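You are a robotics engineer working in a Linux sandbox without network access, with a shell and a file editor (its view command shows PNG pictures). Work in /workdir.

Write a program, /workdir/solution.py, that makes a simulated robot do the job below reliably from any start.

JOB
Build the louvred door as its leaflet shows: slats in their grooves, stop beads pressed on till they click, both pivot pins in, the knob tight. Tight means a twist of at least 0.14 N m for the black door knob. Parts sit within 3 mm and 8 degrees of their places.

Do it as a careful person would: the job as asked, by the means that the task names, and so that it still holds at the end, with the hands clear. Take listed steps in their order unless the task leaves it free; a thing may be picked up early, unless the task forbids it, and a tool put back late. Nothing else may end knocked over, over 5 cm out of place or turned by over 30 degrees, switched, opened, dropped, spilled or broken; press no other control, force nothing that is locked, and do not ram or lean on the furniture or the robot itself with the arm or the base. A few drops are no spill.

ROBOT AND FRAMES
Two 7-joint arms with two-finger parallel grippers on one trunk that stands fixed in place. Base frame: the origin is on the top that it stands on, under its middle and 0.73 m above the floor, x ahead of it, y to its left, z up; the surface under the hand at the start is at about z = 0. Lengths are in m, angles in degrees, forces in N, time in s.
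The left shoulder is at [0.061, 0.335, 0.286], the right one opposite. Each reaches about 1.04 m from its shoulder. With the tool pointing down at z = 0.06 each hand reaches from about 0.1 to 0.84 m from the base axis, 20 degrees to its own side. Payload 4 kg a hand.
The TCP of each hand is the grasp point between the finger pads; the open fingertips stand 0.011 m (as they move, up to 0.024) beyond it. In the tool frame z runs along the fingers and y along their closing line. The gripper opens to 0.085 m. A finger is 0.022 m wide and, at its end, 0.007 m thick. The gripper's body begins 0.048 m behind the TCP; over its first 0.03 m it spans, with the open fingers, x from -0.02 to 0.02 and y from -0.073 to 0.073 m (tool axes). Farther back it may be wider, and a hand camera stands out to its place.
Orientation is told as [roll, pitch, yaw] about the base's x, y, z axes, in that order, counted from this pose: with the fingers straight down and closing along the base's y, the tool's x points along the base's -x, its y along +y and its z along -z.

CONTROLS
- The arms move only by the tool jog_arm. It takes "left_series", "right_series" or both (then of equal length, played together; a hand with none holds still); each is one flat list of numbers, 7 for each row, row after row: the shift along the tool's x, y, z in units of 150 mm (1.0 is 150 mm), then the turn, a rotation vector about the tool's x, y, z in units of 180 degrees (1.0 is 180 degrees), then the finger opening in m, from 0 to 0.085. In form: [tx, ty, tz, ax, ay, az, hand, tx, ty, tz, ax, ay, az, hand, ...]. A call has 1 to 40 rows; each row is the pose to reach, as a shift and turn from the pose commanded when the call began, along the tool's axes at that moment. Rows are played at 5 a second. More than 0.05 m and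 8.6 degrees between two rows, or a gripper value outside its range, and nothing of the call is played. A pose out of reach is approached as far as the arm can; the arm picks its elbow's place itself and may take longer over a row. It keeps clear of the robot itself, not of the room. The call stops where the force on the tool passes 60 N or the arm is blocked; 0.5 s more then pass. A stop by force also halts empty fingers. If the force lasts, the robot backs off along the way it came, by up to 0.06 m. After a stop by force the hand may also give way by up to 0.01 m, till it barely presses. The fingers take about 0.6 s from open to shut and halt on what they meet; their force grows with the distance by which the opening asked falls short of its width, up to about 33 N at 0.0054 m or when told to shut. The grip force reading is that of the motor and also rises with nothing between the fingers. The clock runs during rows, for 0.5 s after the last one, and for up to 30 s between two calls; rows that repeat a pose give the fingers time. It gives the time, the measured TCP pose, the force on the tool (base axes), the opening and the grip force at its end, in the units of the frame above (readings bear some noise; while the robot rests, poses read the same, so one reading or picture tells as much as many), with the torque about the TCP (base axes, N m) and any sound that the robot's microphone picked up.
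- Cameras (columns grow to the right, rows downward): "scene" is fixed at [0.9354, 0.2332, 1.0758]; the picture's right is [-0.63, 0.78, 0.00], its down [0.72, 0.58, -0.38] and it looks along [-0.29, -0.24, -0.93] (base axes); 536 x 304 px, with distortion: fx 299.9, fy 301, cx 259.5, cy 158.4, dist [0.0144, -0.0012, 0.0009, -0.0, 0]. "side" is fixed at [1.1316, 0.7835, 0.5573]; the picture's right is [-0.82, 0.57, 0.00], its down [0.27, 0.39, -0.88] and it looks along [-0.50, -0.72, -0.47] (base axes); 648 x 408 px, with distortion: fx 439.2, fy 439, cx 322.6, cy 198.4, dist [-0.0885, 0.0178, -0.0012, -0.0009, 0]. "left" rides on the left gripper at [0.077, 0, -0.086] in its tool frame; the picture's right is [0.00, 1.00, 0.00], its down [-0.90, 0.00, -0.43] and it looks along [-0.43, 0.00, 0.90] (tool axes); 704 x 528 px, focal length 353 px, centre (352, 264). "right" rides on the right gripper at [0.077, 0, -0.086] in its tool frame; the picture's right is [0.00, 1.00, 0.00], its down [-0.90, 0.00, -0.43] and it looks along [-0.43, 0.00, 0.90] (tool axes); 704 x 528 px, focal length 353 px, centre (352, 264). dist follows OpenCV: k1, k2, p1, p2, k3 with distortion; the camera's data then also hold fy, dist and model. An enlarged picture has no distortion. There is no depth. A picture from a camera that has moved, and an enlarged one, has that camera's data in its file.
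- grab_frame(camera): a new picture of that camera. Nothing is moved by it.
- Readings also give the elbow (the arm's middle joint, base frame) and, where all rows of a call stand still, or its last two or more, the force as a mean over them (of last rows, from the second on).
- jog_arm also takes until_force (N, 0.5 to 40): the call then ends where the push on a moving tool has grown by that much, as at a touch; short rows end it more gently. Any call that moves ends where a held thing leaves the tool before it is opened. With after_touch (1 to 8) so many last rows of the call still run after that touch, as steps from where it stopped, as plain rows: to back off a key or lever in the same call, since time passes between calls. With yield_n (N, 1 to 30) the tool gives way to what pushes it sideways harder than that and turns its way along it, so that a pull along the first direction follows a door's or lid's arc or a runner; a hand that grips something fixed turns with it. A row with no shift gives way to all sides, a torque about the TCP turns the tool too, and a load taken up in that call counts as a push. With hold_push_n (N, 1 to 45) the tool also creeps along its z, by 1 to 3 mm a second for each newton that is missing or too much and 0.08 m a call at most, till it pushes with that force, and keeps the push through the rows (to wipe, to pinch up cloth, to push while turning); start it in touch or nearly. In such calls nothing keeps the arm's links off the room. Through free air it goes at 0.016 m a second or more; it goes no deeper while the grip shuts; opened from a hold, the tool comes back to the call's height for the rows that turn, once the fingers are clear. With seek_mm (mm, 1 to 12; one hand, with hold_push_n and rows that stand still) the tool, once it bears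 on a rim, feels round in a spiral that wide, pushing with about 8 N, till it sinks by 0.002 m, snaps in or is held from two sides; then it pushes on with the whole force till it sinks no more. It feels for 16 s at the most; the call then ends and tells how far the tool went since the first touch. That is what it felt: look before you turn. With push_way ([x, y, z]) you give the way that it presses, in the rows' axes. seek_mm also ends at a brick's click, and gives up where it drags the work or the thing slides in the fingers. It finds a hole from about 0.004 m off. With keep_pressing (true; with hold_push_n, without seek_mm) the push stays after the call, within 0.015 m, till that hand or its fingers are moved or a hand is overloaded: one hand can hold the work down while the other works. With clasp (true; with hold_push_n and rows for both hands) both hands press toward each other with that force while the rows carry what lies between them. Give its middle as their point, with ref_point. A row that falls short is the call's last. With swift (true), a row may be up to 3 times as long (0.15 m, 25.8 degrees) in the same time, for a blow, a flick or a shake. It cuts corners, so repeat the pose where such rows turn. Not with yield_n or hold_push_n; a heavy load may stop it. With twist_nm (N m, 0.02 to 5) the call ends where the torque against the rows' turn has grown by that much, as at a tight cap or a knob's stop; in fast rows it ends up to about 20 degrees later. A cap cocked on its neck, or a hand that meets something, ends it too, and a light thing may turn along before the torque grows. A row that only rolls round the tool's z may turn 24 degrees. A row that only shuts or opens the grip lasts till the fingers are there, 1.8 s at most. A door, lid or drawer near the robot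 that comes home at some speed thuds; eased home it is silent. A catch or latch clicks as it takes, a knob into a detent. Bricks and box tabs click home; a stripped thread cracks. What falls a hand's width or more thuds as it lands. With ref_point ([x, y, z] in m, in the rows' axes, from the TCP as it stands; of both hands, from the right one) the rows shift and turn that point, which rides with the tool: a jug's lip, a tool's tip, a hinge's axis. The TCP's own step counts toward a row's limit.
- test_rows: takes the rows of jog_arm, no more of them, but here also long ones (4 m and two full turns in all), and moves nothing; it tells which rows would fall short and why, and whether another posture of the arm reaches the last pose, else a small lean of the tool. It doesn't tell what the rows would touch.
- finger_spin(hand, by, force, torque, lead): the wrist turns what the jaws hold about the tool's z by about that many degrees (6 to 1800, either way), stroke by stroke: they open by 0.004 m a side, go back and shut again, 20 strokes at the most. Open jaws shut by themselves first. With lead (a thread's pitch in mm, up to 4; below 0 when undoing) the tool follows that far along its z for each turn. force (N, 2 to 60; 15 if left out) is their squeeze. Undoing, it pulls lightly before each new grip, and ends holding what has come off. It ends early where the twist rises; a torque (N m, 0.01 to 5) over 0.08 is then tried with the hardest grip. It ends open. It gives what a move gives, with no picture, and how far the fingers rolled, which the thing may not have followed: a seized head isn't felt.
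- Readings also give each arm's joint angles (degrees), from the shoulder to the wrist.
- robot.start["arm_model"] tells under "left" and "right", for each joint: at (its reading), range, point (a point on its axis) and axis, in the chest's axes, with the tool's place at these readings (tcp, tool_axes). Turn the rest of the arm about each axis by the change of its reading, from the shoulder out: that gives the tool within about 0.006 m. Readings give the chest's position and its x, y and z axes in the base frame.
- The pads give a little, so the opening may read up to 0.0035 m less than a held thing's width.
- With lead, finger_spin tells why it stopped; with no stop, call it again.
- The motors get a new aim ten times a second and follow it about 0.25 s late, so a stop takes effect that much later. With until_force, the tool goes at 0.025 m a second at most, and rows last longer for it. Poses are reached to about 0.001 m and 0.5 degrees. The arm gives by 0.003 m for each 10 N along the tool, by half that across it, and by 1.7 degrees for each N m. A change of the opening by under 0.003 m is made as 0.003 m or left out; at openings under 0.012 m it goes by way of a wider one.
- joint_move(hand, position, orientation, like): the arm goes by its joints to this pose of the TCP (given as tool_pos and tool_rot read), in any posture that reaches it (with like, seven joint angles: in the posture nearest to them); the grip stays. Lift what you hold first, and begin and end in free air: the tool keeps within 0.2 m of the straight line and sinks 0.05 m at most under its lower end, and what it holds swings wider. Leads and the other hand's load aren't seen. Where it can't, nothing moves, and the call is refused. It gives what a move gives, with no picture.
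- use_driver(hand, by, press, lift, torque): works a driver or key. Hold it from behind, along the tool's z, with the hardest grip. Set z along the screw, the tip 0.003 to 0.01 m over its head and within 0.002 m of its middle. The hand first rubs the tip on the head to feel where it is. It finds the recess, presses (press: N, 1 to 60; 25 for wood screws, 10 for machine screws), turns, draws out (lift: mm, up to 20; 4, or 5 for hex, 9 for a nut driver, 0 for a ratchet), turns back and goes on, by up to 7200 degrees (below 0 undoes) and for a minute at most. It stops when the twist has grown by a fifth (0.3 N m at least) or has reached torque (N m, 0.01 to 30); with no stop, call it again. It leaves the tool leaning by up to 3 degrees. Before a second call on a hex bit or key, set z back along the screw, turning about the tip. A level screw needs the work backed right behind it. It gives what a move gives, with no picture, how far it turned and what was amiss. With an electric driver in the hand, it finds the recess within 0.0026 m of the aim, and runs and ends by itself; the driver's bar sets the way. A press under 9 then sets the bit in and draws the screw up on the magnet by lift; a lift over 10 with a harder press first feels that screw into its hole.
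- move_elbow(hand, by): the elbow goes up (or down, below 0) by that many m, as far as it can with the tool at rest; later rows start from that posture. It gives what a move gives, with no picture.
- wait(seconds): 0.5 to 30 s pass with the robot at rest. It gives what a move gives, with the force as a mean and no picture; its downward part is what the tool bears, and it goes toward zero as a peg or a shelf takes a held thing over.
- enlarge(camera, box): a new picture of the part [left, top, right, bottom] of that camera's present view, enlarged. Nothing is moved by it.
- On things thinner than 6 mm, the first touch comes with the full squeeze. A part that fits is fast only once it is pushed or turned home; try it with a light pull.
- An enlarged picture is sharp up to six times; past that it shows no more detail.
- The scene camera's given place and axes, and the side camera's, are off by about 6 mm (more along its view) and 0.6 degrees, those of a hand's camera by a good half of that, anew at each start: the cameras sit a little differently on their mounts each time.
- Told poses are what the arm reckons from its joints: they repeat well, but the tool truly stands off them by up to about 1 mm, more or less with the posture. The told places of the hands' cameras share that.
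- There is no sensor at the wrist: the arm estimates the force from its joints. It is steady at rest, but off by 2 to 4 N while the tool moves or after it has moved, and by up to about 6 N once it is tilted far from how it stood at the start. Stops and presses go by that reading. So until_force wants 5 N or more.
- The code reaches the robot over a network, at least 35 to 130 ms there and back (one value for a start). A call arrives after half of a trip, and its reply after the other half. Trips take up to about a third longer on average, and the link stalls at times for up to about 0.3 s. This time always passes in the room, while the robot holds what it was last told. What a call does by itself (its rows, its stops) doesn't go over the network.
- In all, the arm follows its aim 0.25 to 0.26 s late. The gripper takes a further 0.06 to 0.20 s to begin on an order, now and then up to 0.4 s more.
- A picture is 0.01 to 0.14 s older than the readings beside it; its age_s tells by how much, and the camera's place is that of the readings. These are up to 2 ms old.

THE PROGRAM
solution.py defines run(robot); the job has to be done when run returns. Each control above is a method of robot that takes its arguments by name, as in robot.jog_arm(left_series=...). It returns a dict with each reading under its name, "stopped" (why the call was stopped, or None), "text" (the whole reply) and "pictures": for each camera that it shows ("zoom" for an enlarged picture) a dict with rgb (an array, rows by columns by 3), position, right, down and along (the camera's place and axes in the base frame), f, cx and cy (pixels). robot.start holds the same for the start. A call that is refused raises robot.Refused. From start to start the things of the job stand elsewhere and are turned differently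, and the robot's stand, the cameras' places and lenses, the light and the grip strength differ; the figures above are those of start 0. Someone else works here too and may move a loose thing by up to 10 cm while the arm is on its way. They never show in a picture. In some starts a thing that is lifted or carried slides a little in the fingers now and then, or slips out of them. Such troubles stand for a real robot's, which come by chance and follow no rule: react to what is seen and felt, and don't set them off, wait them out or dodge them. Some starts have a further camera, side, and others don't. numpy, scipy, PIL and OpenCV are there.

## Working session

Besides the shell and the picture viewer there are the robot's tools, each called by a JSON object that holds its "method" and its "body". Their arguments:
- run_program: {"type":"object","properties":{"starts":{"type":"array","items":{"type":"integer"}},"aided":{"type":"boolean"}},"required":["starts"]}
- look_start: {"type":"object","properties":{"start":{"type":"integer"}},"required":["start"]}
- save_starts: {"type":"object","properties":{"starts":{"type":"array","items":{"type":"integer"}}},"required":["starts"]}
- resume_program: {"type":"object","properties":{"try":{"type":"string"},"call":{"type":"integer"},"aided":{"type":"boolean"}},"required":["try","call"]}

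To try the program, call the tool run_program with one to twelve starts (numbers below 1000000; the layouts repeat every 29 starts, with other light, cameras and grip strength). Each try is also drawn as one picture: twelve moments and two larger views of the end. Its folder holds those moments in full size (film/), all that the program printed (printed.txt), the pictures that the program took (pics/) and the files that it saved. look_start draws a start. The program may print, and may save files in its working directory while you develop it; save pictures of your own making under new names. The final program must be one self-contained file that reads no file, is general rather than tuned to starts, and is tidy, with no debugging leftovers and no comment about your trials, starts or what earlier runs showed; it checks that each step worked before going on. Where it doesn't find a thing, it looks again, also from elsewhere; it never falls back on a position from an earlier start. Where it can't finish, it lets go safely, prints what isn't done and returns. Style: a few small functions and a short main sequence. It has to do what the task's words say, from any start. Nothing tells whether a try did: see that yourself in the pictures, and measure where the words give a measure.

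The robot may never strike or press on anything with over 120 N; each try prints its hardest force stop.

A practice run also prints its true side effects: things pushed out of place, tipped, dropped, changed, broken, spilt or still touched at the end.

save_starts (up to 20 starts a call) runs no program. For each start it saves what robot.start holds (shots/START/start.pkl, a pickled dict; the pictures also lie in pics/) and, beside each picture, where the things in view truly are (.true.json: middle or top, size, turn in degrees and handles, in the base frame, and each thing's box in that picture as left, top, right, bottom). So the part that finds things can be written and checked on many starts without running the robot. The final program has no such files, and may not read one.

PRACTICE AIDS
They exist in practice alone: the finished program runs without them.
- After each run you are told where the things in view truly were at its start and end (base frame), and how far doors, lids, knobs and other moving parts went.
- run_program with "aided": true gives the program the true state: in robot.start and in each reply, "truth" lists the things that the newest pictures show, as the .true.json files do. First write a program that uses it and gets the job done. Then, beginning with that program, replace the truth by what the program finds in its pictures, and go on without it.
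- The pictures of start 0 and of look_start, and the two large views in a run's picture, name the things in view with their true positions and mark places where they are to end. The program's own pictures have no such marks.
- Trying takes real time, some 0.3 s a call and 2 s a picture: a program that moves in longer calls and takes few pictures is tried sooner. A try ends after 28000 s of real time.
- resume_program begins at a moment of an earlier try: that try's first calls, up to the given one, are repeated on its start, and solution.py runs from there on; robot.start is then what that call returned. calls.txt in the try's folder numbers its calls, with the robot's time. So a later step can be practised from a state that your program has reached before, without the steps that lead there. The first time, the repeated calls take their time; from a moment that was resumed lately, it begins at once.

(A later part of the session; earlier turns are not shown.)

{"method": "run_program", "body": {"starts": [117,120,122,125,127,131,135,137,139,144]}}

```text
start 117: the program ran to its end; ended at 890 s after 447 calls; force stops 0; side effects: none; picture: runs/036_start117/film.png
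truly, at the start (base frame, m): white louvre slat middle [0.505, -0.246, 0.028], turned -180.0 degrees; white louvre slat middle [0.505, -0.276, 0.028], turned -180.0 degrees; white louvre slat middle [0.505, -0.306, 0.028], turned -180.0 degrees; white louvre slat middle [0.505, -0.336, 0.028], turned -180.0 degrees; white louvre slat middle [0.505, -0.366, 0.028], turned -180.0 degrees; white louvre slat middle [0.505, -0.396, 0.028], turned -180.0 degrees; white louvre slat middle [0.505, 0.266, 0.028], turned -180.0 degrees; white louvre slat middle [0.505, 0.296, 0.028], turned -180.0 degrees; white louvre slat middle [0.505, 0.326, 0.028], turned -180.0 degrees; white louvre slat middle [0.505, 0.356, 0.028], turned -180.0 degrees; white louvre slat middle [0.505, 0.386, 0.028], turned -180.0 degrees; white louvre slat middle [0.505, 0.416, 0.028], turned -180.0 degrees; pivot pin middle [0.641, -0.324, 0.029], turned 0.0 degrees; pivot pin middle [0.641, 0.344, 0.029], turned 180.0 degrees; green stop bead middle [0.715, -0.31, 0.025], turned 90.0 degrees; green stop bead middle [0.715, -0.115, 0.025], turned 90.0 degrees
truly, at the end (base frame, m): white louvre slat middle [0.535, -0.146, 0.043], turned 90.0 degrees; white louvre slat middle [0.534, -0.122, 0.043], turned 90.0 degrees; white louvre slat middle [0.534, -0.098, 0.043], turned 90.0 degrees; white louvre slat middle [0.534, -0.074, 0.043], turned 90.0 degrees; white louvre slat middle [0.535, -0.05, 0.043], turned 90.0 degrees; white louvre slat middle [0.535, -0.026, 0.043], turned 90.0 degrees; white louvre slat middle [0.535, 0.046, 0.043], turned 90.0 degrees; white louvre slat middle [0.535, 0.07, 0.043], turned 90.0 degrees; white louvre slat middle [0.535, 0.094, 0.043], turned 90.0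 degrees; white louvre slat middle [0.535, 0.118, 0.043], turned 90.0 degrees; white louvre slat middle [0.535, 0.142, 0.043], turned 90.0 degrees; white louvre slat middle [0.534, 0.166, 0.043], turned 90.0 degrees; pivot pin middle [0.625, -0.197, 0.043], turned -12.0 degrees; pivot pin middle [0.625, 0.218, 0.043], turned -168.0 degrees; green stop bead middle [0.618, -0.085, 0.066], turned 90.0 degrees; green stop bead middle [0.452, -0.085, 0.066], turned 90.0 degrees
The door is built.

start 120: the program ran to its end; ended at 1022 s after 524 calls; force stops 0; side effects: none; picture: runs/036_start120/film.png
truly, at the start (base frame, m): white louvre slat middle [0.505, -0.146, 0.028], turned -180.0 degrees; white louvre slat middle [0.505, -0.176, 0.028], turned -180.0 degrees; white louvre slat middle [0.505, -0.206, 0.028], turned -180.0 degrees; white louvre slat middle [0.505, -0.236, 0.028], turned -180.0 degrees; white louvre slat middle [0.505, -0.266, 0.028], turned -180.0 degrees; white louvre slat middle [0.505, -0.296, 0.028], turned -180.0 degrees; white louvre slat middle [0.505, 0.366, 0.028], turned -180.0 degrees; white louvre slat middle [0.505, 0.396, 0.028], turned -180.0 degrees; white louvre slat middle [0.505, 0.426, 0.028], turned -180.0 degrees; white louvre slat middle [0.505, 0.456, 0.028], turned -180.0 degrees; white louvre slat middle [0.505, 0.486, 0.028], turned -180.0 degrees; white louvre slat middle [0.505, 0.516, 0.028], turned -180.0 degrees; pivot pin middle [0.641, -0.224, 0.029], turned 0.0 degrees; pivot pin middle [0.641, 0.444, 0.029], turned 180.0 degrees; green stop bead middle [0.715, -0.21, 0.025], turned 90.0 degrees; green stop bead middle [0.715, -0.015, 0.025], turned 90.0 degrees
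truly, at the end (base frame, m): white louvre slat middle [0.535, -0.046, 0.043], turned 90.0 degrees; white louvre slat middle [0.535, -0.022, 0.043], turned 90.0 degrees; white louvre slat middle [0.535, 0.002, 0.043], turned 90.0 degrees; white louvre slat middle [0.536, 0.026, 0.043], turned 90.0 degrees; white louvre slat middle [0.536, 0.05, 0.043], turned 90.0 degrees; white louvre slat middle [0.535, 0.074, 0.043], turned 90.0 degrees; white louvre slat middle [0.536, 0.146, 0.043], turned 90.0 degrees; white louvre slat middle [0.535, 0.17, 0.043], turned 90.0 degrees; white louvre slat middle [0.535, 0.194, 0.043], turned 90.0 degrees; white louvre slat middle [0.536, 0.218, 0.043], turned 90.0 degrees; white louvre slat middle [0.535, 0.242, 0.043], turned 90.0 degrees; white louvre slat middle [0.536, 0.266, 0.043], turned 90.0 degrees; pivot pin middle [0.626, -0.098, 0.043], turned -13.0 degrees; pivot pin middle [0.626, 0.317, 0.043], turned -166.0 degrees; green stop bead middle [0.619, 0.014, 0.066], turned 90.0 degrees; green stop bead middle [0.453, 0.014, 0.066], turned 90.0 degrees
The door is built.

start 122: the program ran to its end; ended at 1195 s after 602 calls; force stops 0; side effects: none; picture: runs/036_start122/film.png
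truly, at the start (base frame, m): white louvre slat middle [0.605, -0.296, 0.028], turned -178.0 degrees; white louvre slat middle [0.605, -0.326, 0.028], turned -178.0 degrees; white louvre slat middle [0.605, -0.356, 0.028], turned -178.0 degrees; white louvre slat middle [0.605, -0.386, 0.028], turned -178.0 degrees; white louvre slat middle [0.605, -0.416, 0.028], turned -178.0 degrees; white louvre slat middle [0.605, -0.446, 0.028], turned -178.0 degrees; white louvre slat middle [0.605, 0.216, 0.028], turned -178.0 degrees; white louvre slat middle [0.605, 0.246, 0.028], turned -178.0 degrees; white louvre slat middle [0.605, 0.276, 0.028], turned -178.0 degrees; white louvre slat middle [0.605, 0.306, 0.028], turned -178.0 degrees; white louvre slat middle [0.605, 0.336, 0.028], turned -178.0 degrees; white louvre slat middle [0.605, 0.366, 0.028], turned -178.0 degrees; pivot pin middle [0.741, -0.374, 0.029], turned 0.0 degrees; pivot pin middle [0.741, 0.294, 0.029], turned 180.0 degrees; green stop bead middle [0.815, -0.36, 0.025], turned 90.0 degrees; green stop bead middle [0.815, -0.165, 0.025], turned 90.0 degrees
truly, at the end (base frame, m): white louvre slat middle [0.635, -0.195, 0.043], turned 90.0 degrees; white louvre slat middle [0.636, -0.172, 0.043], turned 90.0 degrees; white louvre slat middle [0.636, -0.148, 0.043], turned 90.0 degrees; white louvre slat middle [0.636, -0.123, 0.043], turned 90.0 degrees; white louvre slat middle [0.636, -0.099, 0.043], turned 90.0 degrees; white louvre slat middle [0.635, -0.075, 0.043], turned 90.0 degrees; white louvre slat middle [0.636, -0.003, 0.043], turned 90.0 degrees; white louvre slat middle [0.636, 0.02, 0.043], turned 90.0 degrees; white louvre slat middle [0.635, 0.045, 0.043], turned 90.0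 degrees; white louvre slat middle [0.636, 0.069, 0.043], turned 90.0 degrees; white louvre slat middle [0.635, 0.093, 0.043], turned 90.0 degrees; white louvre slat middle [0.635, 0.117, 0.043], turned 90.0 degrees; pivot pin middle [0.726, -0.247, 0.043], turned -13.0 degrees; pivot pin middle [0.726, 0.168, 0.043], turned -168.0 degrees; green stop bead middle [0.718, -0.135, 0.066], turned 90.0 degrees; green stop bead middle [0.552, -0.135, 0.066], turned 90.0 degrees
The door is built.

start 125: the program ran to its end; ended at 971 s after 509 calls; force stops 0; side effects: none; picture: runs/036_start125/film.png
truly, at the start (base frame, m): white louvre slat middle [0.455, -0.346, 0.028], turned 180.0 degrees; white louvre slat middle [0.455, -0.376, 0.028], turned 180.0 degrees; white louvre slat middle [0.455, -0.406, 0.028], turned 180.0 degrees; white louvre slat middle [0.455, -0.436, 0.028], turned 180.0 degrees; white louvre slat middle [0.455, -0.466, 0.028], turned 180.0 degrees; white louvre slat middle [0.455, -0.496, 0.028], turned 180.0 degrees; white louvre slat middle [0.455, 0.166, 0.028], turned 180.0 degrees; white louvre slat middle [0.455, 0.196, 0.028], turned 180.0 degrees; white louvre slat middle [0.455, 0.226, 0.028], turned 180.0 degrees; white louvre slat middle [0.455, 0.256, 0.028], turned 180.0 degrees; white louvre slat middle [0.455, 0.286, 0.028], turned 180.0 degrees; white louvre slat middle [0.455, 0.316, 0.028], turned 180.0 degrees; pivot pin middle [0.591, -0.424, 0.029], turned 0.0 degrees; pivot pin middle [0.591, 0.244, 0.029], turned 180.0 degrees; green stop bead middle [0.665, -0.41, 0.025], turned 90.0 degrees; green stop bead middle [0.665, -0.215, 0.025], turned 90.0 degrees
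truly, at the end (base frame, m): white louvre slat middle [0.486, -0.247, 0.043], turned 90.0 degrees; white louvre slat middle [0.486, -0.223, 0.043], turned 90.0 degrees; white louvre slat middle [0.485, -0.199, 0.043], turned 90.0 degrees; white louvre slat middle [0.486, -0.175, 0.043], turned 90.0 degrees; white louvre slat middle [0.485, -0.151, 0.043], turned 90.0 degrees; white louvre slat middle [0.485, -0.127, 0.043], turned 90.0 degrees; white louvre slat middle [0.485, -0.055, 0.043], turned 90.0 degrees; white louvre slat middle [0.485, -0.031, 0.043], turned 90.0 degrees; white louvre slat middle [0.484, -0.007, 0.043], turned 90.0 degrees; white louvre slat middle [0.485, 0.017, 0.043], turned 90.0 degrees; white louvre slat middle [0.485, 0.041, 0.043], turned 90.0 degrees; white louvre slat middle [0.484, 0.065, 0.043], turned 90.0 degrees; pivot pin middle [0.576, -0.298, 0.043], turned -11.0 degrees; pivot pin middle [0.575, 0.117, 0.043], turned -169.0 degrees; green stop bead middle [0.568, -0.187, 0.066], turned 90.0 degrees; green stop bead middle [0.402, -0.187, 0.066], turned 90.0 degrees
The door is built.

start 127: the program ran to its end; ended at 876 s after 439 calls; force stops 0; side effects: none; picture: runs/036_start127/film.png
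truly, at the start (base frame, m): white louvre slat middle [0.555, -0.146, 0.028], turned 180.0 degrees; white louvre slat middle [0.555, -0.176, 0.028], turned 180.0 degrees; white louvre slat middle [0.555, -0.206, 0.028], turned 180.0 degrees; white louvre slat middle [0.555, -0.236, 0.028], turned 180.0 degrees; white louvre slat middle [0.555, -0.266, 0.028], turned 180.0 degrees; white louvre slat middle [0.555, -0.296, 0.028], turned 180.0 degrees; white louvre slat middle [0.555, 0.366, 0.028], turned 180.0 degrees; white louvre slat middle [0.555, 0.396, 0.028], turned 180.0 degrees; white louvre slat middle [0.555, 0.426, 0.028], turned 180.0 degrees; white louvre slat middle [0.555, 0.456, 0.028], turned 180.0 degrees; white louvre slat middle [0.555, 0.486, 0.028], turned 180.0 degrees; white louvre slat middle [0.555, 0.516, 0.028], turned 180.0 degrees; pivot pin middle [0.691, -0.224, 0.029], turned 0.0 degrees; pivot pin middle [0.691, 0.444, 0.029], turned 180.0 degrees; green stop bead middle [0.765, -0.21, 0.025], turned 90.0 degrees; green stop bead middle [0.765, -0.015, 0.025], turned 90.0 degrees
truly, at the end (base frame, m): white louvre slat middle [0.585, -0.047, 0.043], turned 90.0 degrees; white louvre slat middle [0.585, -0.023, 0.043], turned 90.0 degrees; white louvre slat middle [0.585, 0.001, 0.043], turned 90.0 degrees; white louvre slat middle [0.585, 0.025, 0.043], turned 90.0 degrees; white louvre slat middle [0.585, 0.049, 0.043], turned 90.0 degrees; white louvre slat middle [0.585, 0.073, 0.043], turned 90.0 degrees; white louvre slat middle [0.586, 0.145, 0.043], turned 90.0 degrees; white louvre slat middle [0.585, 0.169, 0.043], turned 90.0 degrees; white louvre slat middle [0.585, 0.193, 0.043], turned 90.0 degrees; white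 louvre slat middle [0.585, 0.217, 0.043], turned 90.0 degrees; white louvre slat middle [0.585, 0.241, 0.043], turned 90.0 degrees; white louvre slat middle [0.585, 0.265, 0.043], turned 90.0 degrees; pivot pin middle [0.675, -0.099, 0.043], turned -13.0 degrees; pivot pin middle [0.676, 0.316, 0.043], turned -169.0 degrees; green stop bead middle [0.668, 0.013, 0.066], turned 90.0 degrees; green stop bead middle [0.502, 0.013, 0.066], turned 90.0 degrees
The door is built.

start 131: the program ran to its end; ended at 853 s after 415 calls; force stops 0; side effects: none; picture: runs/036_start131/film.png
truly, at the start (base frame, m): white louvre slat middle [0.505, -0.196, 0.028], turned 180.0 degrees; white louvre slat middle [0.505, -0.226, 0.028], turned 180.0 degrees; white louvre slat middle [0.505, -0.256, 0.028], turned 180.0 degrees; white louvre slat middle [0.505, -0.286, 0.028], turned 180.0 degrees; white louvre slat middle [0.505, -0.316, 0.028], turned 180.0 degrees; white louvre slat middle [0.505, -0.346, 0.028], turned 180.0 degrees; white louvre slat middle [0.505, 0.316, 0.028], turned 180.0 degrees; white louvre slat middle [0.505, 0.346, 0.028], turned 180.0 degrees; white louvre slat middle [0.505, 0.376, 0.028], turned 180.0 degrees; white louvre slat middle [0.505, 0.406, 0.028], turned 180.0 degrees; white louvre slat middle [0.505, 0.436, 0.028], turned 180.0 degrees; white louvre slat middle [0.505, 0.466, 0.028], turned 180.0 degrees; pivot pin middle [0.641, -0.274, 0.029], turned 0.0 degrees; pivot pin middle [0.641, 0.394, 0.029], turned 180.0 degrees; green stop bead middle [0.715, -0.26, 0.025], turned 90.0 degrees; green stop bead middle [0.715, -0.065, 0.025], turned 90.0 degrees
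truly, at the end (base frame, m): white louvre slat middle [0.536, -0.096, 0.043], turned 90.0 degrees; white louvre slat middle [0.536, -0.072, 0.043], turned 90.0 degrees; white louvre slat middle [0.536, -0.048, 0.043], turned 90.0 degrees; white louvre slat middle [0.536, -0.024, 0.043], turned 90.0 degrees; white louvre slat middle [0.536, 0.0, 0.043], turned 90.0 degrees; white louvre slat middle [0.536, 0.024, 0.043], turned 90.0 degrees; white louvre slat middle [0.536, 0.096, 0.043], turned 90.0 degrees; white louvre slat middle [0.536, 0.12, 0.043], turned 90.0 degrees; white louvre slat middle [0.536, 0.144, 0.043], turned 90.0 degrees; white louvre slat middle [0.536, 0.168, 0.043], turned 90.0 degrees; white louvre slat middle [0.536, 0.192, 0.043], turned 90.0 degrees; white louvre slat middle [0.535, 0.216, 0.043], turned 90.0 degrees; pivot pin middle [0.626, -0.148, 0.043], turned -13.0 degrees; pivot pin middle [0.627, 0.268, 0.043], turned -170.0 degrees; green stop bead middle [0.619, -0.036, 0.066], turned 90.0 degrees; green stop bead middle [0.453, -0.036, 0.066], turned 90.0 degrees
The door is built.

start 135: the program ran to its end; ended at 1074 s after 566 calls; force stops 0; side effects: none; picture: runs/036_start135/film.png
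truly, at the start (base frame, m): white louvre slat middle [0.555, -0.246, 0.028], turned -178.0 degrees; white louvre slat middle [0.555, -0.276, 0.028], turned -178.0 degrees; white louvre slat middle [0.555, -0.306, 0.028], turned -178.0 degrees; white louvre slat middle [0.555, -0.336, 0.028], turned -178.0 degrees; white louvre slat middle [0.555, -0.366, 0.028], turned -178.0 degrees; white louvre slat middle [0.555, -0.396, 0.028], turned -178.0 degrees; white louvre slat middle [0.555, 0.266, 0.028], turned -178.0 degrees; white louvre slat middle [0.555, 0.296, 0.028], turned -178.0 degrees; white louvre slat middle [0.555, 0.326, 0.028], turned -178.0 degrees; white louvre slat middle [0.555, 0.356, 0.028], turned -178.0 degrees; white louvre slat middle [0.555, 0.386, 0.028], turned -178.0 degrees; white louvre slat middle [0.555, 0.416, 0.028], turned -178.0 degrees; pivot pin middle [0.691, -0.324, 0.029], turned 0.0 degrees; pivot pin middle [0.691, 0.344, 0.029], turned 180.0 degrees; green stop bead middle [0.765, -0.31, 0.025], turned 90.0 degrees; green stop bead middle [0.765, -0.115, 0.025], turned 90.0 degrees
truly, at the end (base frame, m): white louvre slat middle [0.586, -0.147, 0.043], turned 90.0 degrees; white louvre slat middle [0.586, -0.123, 0.043], turned 90.0 degrees; white louvre slat middle [0.586, -0.099, 0.043], turned 90.0 degrees; white louvre slat middle [0.585, -0.075, 0.043], turned 90.0 degrees; white louvre slat middle [0.586, -0.051, 0.043], turned 90.0 degrees; white louvre slat middle [0.586, -0.027, 0.043], turned 90.0 degrees; white louvre slat middle [0.586, 0.045, 0.043], turned 90.0 degrees; white louvre slat middle [0.586, 0.069, 0.043], turned 90.0 degrees; white louvre slat middle [0.586, 0.093, 0.043], turned 90.0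 degrees; white louvre slat middle [0.586, 0.117, 0.043], turned 90.0 degrees; white louvre slat middle [0.586, 0.141, 0.043], turned 90.0 degrees; white louvre slat middle [0.586, 0.165, 0.043], turned 90.0 degrees; pivot pin middle [0.676, -0.199, 0.043], turned -12.0 degrees; pivot pin middle [0.677, 0.217, 0.043], turned -170.0 degrees; green stop bead middle [0.669, -0.087, 0.066], turned 90.0 degrees; green stop bead middle [0.503, -0.087, 0.066], turned 90.0 degrees
The door is built.

start 137: the program ran to its end; ended at 869 s after 432 calls; force stops 0; side effects: none; picture: runs/036_start137/film.png
truly, at the start (base frame, m): white louvre slat middle [0.555, -0.296, 0.028], turned 179.0 degrees; white louvre slat middle [0.555, -0.326, 0.028], turned 179.0 degrees; white louvre slat middle [0.555, -0.356, 0.028], turned 179.0 degrees; white louvre slat middle [0.555, -0.386, 0.028], turned 179.0 degrees; white louvre slat middle [0.555, -0.416, 0.028], turned 179.0 degrees; white louvre slat middle [0.555, -0.446, 0.028], turned 179.0 degrees; white louvre slat middle [0.555, 0.216, 0.028], turned 179.0 degrees; white louvre slat middle [0.555, 0.246, 0.028], turned 179.0 degrees; white louvre slat middle [0.555, 0.276, 0.028], turned 179.0 degrees; white louvre slat middle [0.555, 0.306, 0.028], turned 179.0 degrees; white louvre slat middle [0.555, 0.336, 0.028], turned 179.0 degrees; white louvre slat middle [0.555, 0.366, 0.028], turned 179.0 degrees; pivot pin middle [0.691, -0.374, 0.029], turned 0.0 degrees; pivot pin middle [0.691, 0.294, 0.029], turned 180.0 degrees; green stop bead middle [0.765, -0.36, 0.025], turned 90.0 degrees; green stop bead middle [0.765, -0.165, 0.025], turned 90.0 degrees
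truly, at the end (base frame, m): white louvre slat middle [0.586, -0.197, 0.043], turned 90.0 degrees; white louvre slat middle [0.586, -0.173, 0.043], turned 90.0 degrees; white louvre slat middle [0.586, -0.149, 0.043], turned 90.0 degrees; white louvre slat middle [0.586, -0.125, 0.043], turned 90.0 degrees; white louvre slat middle [0.586, -0.101, 0.043], turned 90.0 degrees; white louvre slat middle [0.586, -0.077, 0.043], turned 90.0 degrees; white louvre slat middle [0.587, -0.005, 0.043], turned 90.0 degrees; white louvre slat middle [0.586, 0.019, 0.043], turned 90.0 degrees; white louvre slat middle [0.586, 0.043, 0.043], turned 90.0 degrees; white louvre slat middle [0.587, 0.067, 0.043], turned 90.0 degrees; white louvre slat middle [0.586, 0.091, 0.043], turned 90.0 degrees; white louvre slat middle [0.587, 0.115, 0.043], turned 90.0 degrees; pivot pin middle [0.677, -0.248, 0.043], turned -12.0 degrees; pivot pin middle [0.676, 0.167, 0.043], turned -168.0 degrees; green stop bead middle [0.669, -0.136, 0.066], turned 90.0 degrees; green stop bead middle [0.503, -0.136, 0.066], turned 90.0 degrees
The door is built.

start 139: the program ran to its end; ended at 1112 s after 556 calls; force stops 0; side effects: none; picture: runs/036_start139/film.png
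truly, at the start (base frame, m): white louvre slat middle [0.555, -0.146, 0.028], turned 180.0 degrees; white louvre slat middle [0.555, -0.176, 0.028], turned 180.0 degrees; white louvre slat middle [0.555, -0.206, 0.028], turned 180.0 degrees; white louvre slat middle [0.555, -0.236, 0.028], turned 180.0 degrees; white louvre slat middle [0.555, -0.266, 0.028], turned 180.0 degrees; white louvre slat middle [0.555, -0.296, 0.028], turned 180.0 degrees; white louvre slat middle [0.555, 0.366, 0.028], turned 180.0 degrees; white louvre slat middle [0.555, 0.396, 0.028], turned 180.0 degrees; white louvre slat middle [0.555, 0.426, 0.028], turned 180.0 degrees; white louvre slat middle [0.555, 0.456, 0.028], turned 180.0 degrees; white louvre slat middle [0.555, 0.486, 0.028], turned 180.0 degrees; white louvre slat middle [0.555, 0.516, 0.028], turned 180.0 degrees; pivot pin middle [0.691, -0.224, 0.029], turned 0.0 degrees; pivot pin middle [0.691, 0.444, 0.029], turned 180.0 degrees; green stop bead middle [0.765, -0.21, 0.025], turned 90.0 degrees; green stop bead middle [0.765, -0.015, 0.025], turned 90.0 degrees
truly, at the end (base frame, m): white louvre slat middle [0.586, -0.046, 0.043], turned 90.0 degrees; white louvre slat middle [0.586, -0.022, 0.043], turned 90.0 degrees; white louvre slat middle [0.586, 0.002, 0.043], turned 90.0 degrees; white louvre slat middle [0.586, 0.026, 0.043], turned 90.0 degrees; white louvre slat middle [0.585, 0.05, 0.043], turned 90.0 degrees; white louvre slat middle [0.586, 0.074, 0.043], turned 90.0 degrees; white louvre slat middle [0.586, 0.146, 0.043], turned 90.0 degrees; white louvre slat middle [0.586, 0.17, 0.043], turned 90.0 degrees; white louvre slat middle [0.586, 0.194, 0.043], turned 90.0 degrees; white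 louvre slat middle [0.585, 0.218, 0.043], turned 90.0 degrees; white louvre slat middle [0.586, 0.242, 0.043], turned 90.0 degrees; white louvre slat middle [0.585, 0.266, 0.043], turned 90.0 degrees; pivot pin middle [0.677, -0.097, 0.043], turned -10.0 degrees; pivot pin middle [0.676, 0.317, 0.043], turned -169.0 degrees; green stop bead middle [0.669, 0.014, 0.066], turned 90.0 degrees; green stop bead middle [0.503, 0.014, 0.066], turned 90.0 degrees
The door is built.

start 144: the program ran to its end; ended at 1111 s after 521 calls; force stops 0; side effects: none; picture: runs/036_start144/film.png
truly, at the start (base frame, m): white louvre slat middle [0.505, -0.246, 0.028], turned -180.0 degrees; white louvre slat middle [0.505, -0.276, 0.028], turned -180.0 degrees; white louvre slat middle [0.505, -0.306, 0.028], turned -180.0 degrees; white louvre slat middle [0.505, -0.336, 0.028], turned -180.0 degrees; white louvre slat middle [0.505, -0.366, 0.028], turned -180.0 degrees; white louvre slat middle [0.505, -0.396, 0.028], turned -180.0 degrees; white louvre slat middle [0.505, 0.266, 0.028], turned -180.0 degrees; white louvre slat middle [0.505, 0.296, 0.028], turned -180.0 degrees; white louvre slat middle [0.505, 0.326, 0.028], turned -180.0 degrees; white louvre slat middle [0.505, 0.356, 0.028], turned -180.0 degrees; white louvre slat middle [0.505, 0.386, 0.028], turned -180.0 degrees; white louvre slat middle [0.505, 0.416, 0.028], turned -180.0 degrees; pivot pin middle [0.641, -0.324, 0.029], turned 0.0 degrees; pivot pin middle [0.641, 0.344, 0.029], turned 180.0 degrees; green stop bead middle [0.715, -0.31, 0.025], turned 90.0 degrees; green stop bead middle [0.715, -0.115, 0.025], turned 90.0 degrees
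truly, at the end (base frame, m): white louvre slat middle [0.534, -0.147, 0.043], turned 90.0 degrees; white louvre slat middle [0.535, -0.123, 0.043], turned 90.0 degrees; white louvre slat middle [0.534, -0.098, 0.043], turned 90.0 degrees; white louvre slat middle [0.534, -0.074, 0.043], turned 90.0 degrees; white louvre slat middle [0.535, -0.051, 0.043], turned 90.0 degrees; white louvre slat middle [0.534, -0.027, 0.043], turned 90.0 degrees; white louvre slat middle [0.535, 0.045, 0.043], turned 90.0 degrees; white louvre slat middle [0.535, 0.069, 0.043], turned 90.0 degrees; white louvre slat middle [0.535, 0.094, 0.043], turned 90.0 degrees; white louvre slat middle [0.535, 0.117, 0.043], turned 90.0 degrees; white louvre slat middle [0.535, 0.142, 0.043], turned 90.0 degrees; white louvre slat middle [0.535, 0.165, 0.043], turned 90.0 degrees; pivot pin middle [0.625, -0.198, 0.043], turned -13.0 degrees; pivot pin middle [0.626, 0.217, 0.043], turned -169.0 degrees; green stop bead middle [0.618, -0.086, 0.066], turned 90.0 degrees; green stop bead middle [0.452, -0.086, 0.066], turned 90.0 degrees
The door is built.
```

```bash
cd /workdir; cat dev/tr.sh; dev/tr.sh runs/036_start* | head -120
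```

```text
#!/bin/bash
# troubles of runs
for r in "$@"; do echo "# $r"; grep "trying again\|^search\|^Not fin\|^sought\|^regrip\|   ! " $r/log.txt | grep -v 'trying again.*left the tool\|hand was stopped' | sed -e 's/; trying again//; s/  */ /g; s/^search //; s/pivot //; s/stop bead/bead/; s/\[.stopped in row \([0-9]*\) ([a-z]* hand): \([^;]*\);.*/r\1 \2/; s/the force on the tool changed by as much as was asked/force/; s/\.\([0-9]\)[0-9] /.\1 /g' | cut -c1-110; done
# runs/036_start117
a slat slid in the fingers
slat 0 230 [ -29.3 -316.3 27.1 0.4 0.0 -0.33] 0.94
knob 170.0 80.0 [187.9 -7.4 25.8 -3.3 -1. -45.05] 0.84
knob 187.9 7.4 [187.4 -6.4 26.7 1.9 2.9 44.99] 0.94
# runs/036_start120
a slat slid in the fingers
 ! right 229.5 r7 force
slat 0 230 [ -30.1 -316.1 29.5 0.7 -0.1 0.05] 0.93
 ! right 263.6 r4 the held thing left the tool
slat 0 230 [ -31.4 -316.2 29.1 0.6 -0.0 -0.26] 0.78
a slat slid in the fingers
slat 0 230 [ -48.4 -315.8 29.4 0.6 -0.4 0.04] 0.95
knob 170.0 80.0 [174.7 -0.2 26.0 -1.3 1.4 70.54] 0.88
knob 174.7 0.2 [174.5 -0.7 28.6 0.0 4.8 37.43] 0.91
# runs/036_start122
a slat slid in the fingers
slat 0 230 [-30.2 405.9 28. -0.5 0. -0.3 ] 0.93
a slat slid in the fingers
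 ! left 228.7 r6 force
slat 0 230 [-30.7 404.9 28.8 -0.4 -0.2 -0.22] 0.92
a slat slid in the fingers
slat 0 230 [ -29.8 -285.0 28.9 2.3 -0.0 0.12] 0.83
knob 170.0 80.0 [ 44.9 126.8 24.7 61.9 62.2 -73.12] 0.08
knob 160 200 [ 101.3 -253.8 25.8 -0.2 -2.0 -26.57] 0.92
 ! right 550.0 ['heard: thud'] [ 1.1 1.2 -0.9] [2.3, 39.1, 12.5, 77.4, -9.1, 64.5, 11.8]
 ! right 550.4 r1 the held thing left the tool
knob 101.9 254.5 [ 3.9 -323.4 29.9 -168.4 28.5 -48.26] 0.77
knob 4.5 324.1 [ 4.5 -322.8 29.5 -168.5 27.5 -48.16] 0.9
# runs/036_start125
a slat slid in the fingers
 ! left 93.0 r7 force
slat 0 230 [-28.8 255.8 27.5 0.0 -0.0 -0.07] 0.91
 ! left 142.3 r4 the held thing left the tool
slat 0 230 [-36.3 286.1 28.4 -0.2 -0.4 -0.25] 0.86
a slat slid in the fingers
 ! right 373.3 r7 force
slat 0 230 [ -28.9 -405.1 28.7 -0.3 -0.3 0.28] 0.9
knob 170.0 80.0 [232.0 -47.9 13.6 0.0 0.7 82.58] 0.85
knob 232.0 47.9 [231.6 -47.8 15.1 -5.8 -0.4 -44.95] 0.88
# runs/036_start127
knob 170.0 80.0 [158.3 4.1 26.2 -3.3 0.7 -90.02] 0.9
knob 158.3 4.1 [158.6 4.3 28.3 1.7 4.1 44.97] 0.9
 ! left 625.3 ['the left tool went since the first touch: [-0.0012, -0.0011, -0.0005]'] [-3.8 2.1 10.5] [25.6,
# runs/036_start131
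knob 170.0 80.0 [234.9 4.2 13.7 -0.7 -1.3 -89.97] 0.79
knob 234.9 4.2 [234.4 4.2 14.4 -1.8 4.8 81.4 ] 0.83
# runs/036_start135
 ! left 91.9 r4 the held thing left the tool
slat 0 230 [-34.2 280.3 34.5 0.5 4.5 5.38] 0.99
 ! right 283.8 r4 the held thing left the tool
slat 0 230 [ -30.8 -374.0 29.5 -8.3 -0.4 0.19] 0.9
 ! right 339.1 r4 the held thing left the tool
slat 0 230 [ -35.9 -412.3 35.6 -0.1 4.3 6.83] 0.95
knob 170.0 80.0 [ 106.2 138.3 30.8 87.0 8.0 -151.83] 0.01
knob 160 200 [ 135.2 -163.7 28.6 -3.5 -4.5 20.25] 0.77
knob -29.6 330.0 [ -29.9 -330.2 27.7 -2.7 0.3 -89.99] 0.94
 ! right 762.2 r3 the held thing left the tool
knob -29.5 330.3 [ -30.4 -313.0 25.9 -51.4 54.5 63.69] 0.77
 ! right 840.0 ['the right tool went since the first touch: [-0.0006, 0.0, -0.0055]', 'stopped in row 3 (right
# runs/036_start137
knob 170.0 80.0 [135.2 137.3 27.7 3.8 -4.8 -89.85] 0.76
knob -30.0 330.0 [-29.7 329.9 27.6 -2.4 1.0 -89.99] 0.94
# runs/036_start139
a slat slid in the fingers
 ! right 262.2 r12 the held thing left the tool
slat 0 230 [ -30.3 -376.0 28.0 0.6 -0.0 0.11] 0.91
knob 170.0 80.0 [246.6 12.2 13.4 -0.1 71.4 -6.79] 0.8
knob 246.6 12.2 [246.8 12.3 13.3 1.8 73.2 -3.06] 0.82
the knob had to be laid down for a better grip
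knob -30.0 330.0 [-29.3 329.8 27.0 -64.4 52.7 86.26] 0.78
 ! left 756.3 ['the left tool went since the first touch: [-0.0014, 0.0022, -0.0062]', 'stopped in row 3 (left
the knob does not go on the stud
knob -29.3 329.8 [-29.5 329.3 27.3 -0.2 1.1 74.47] 0.93
# runs/036_start144
knob 170.0 80.0 [241.1 -9.9 14.0 0.1 85.2 1.27] 0.71
knob 241.1 9.9 [240.7 -9.4 14.4 -2.6 84.2 -2.33] 0.69
the knob had to be laid down for a better grip
knob -30.0 330.0 [-51.2 332.3 25.2 -64.8 66.3 70.82] 0.67
the knob had to be laid down for a better grip
knob -30.0 330.0 [-23.9 324.0 24.7 -65.0 47.2 80.46] 0.74
 ! left 834.6 ['the left tool went since the first touch: [-0.0013, 0.0021, -0.0052]', 'stopped in row 3 (left
```

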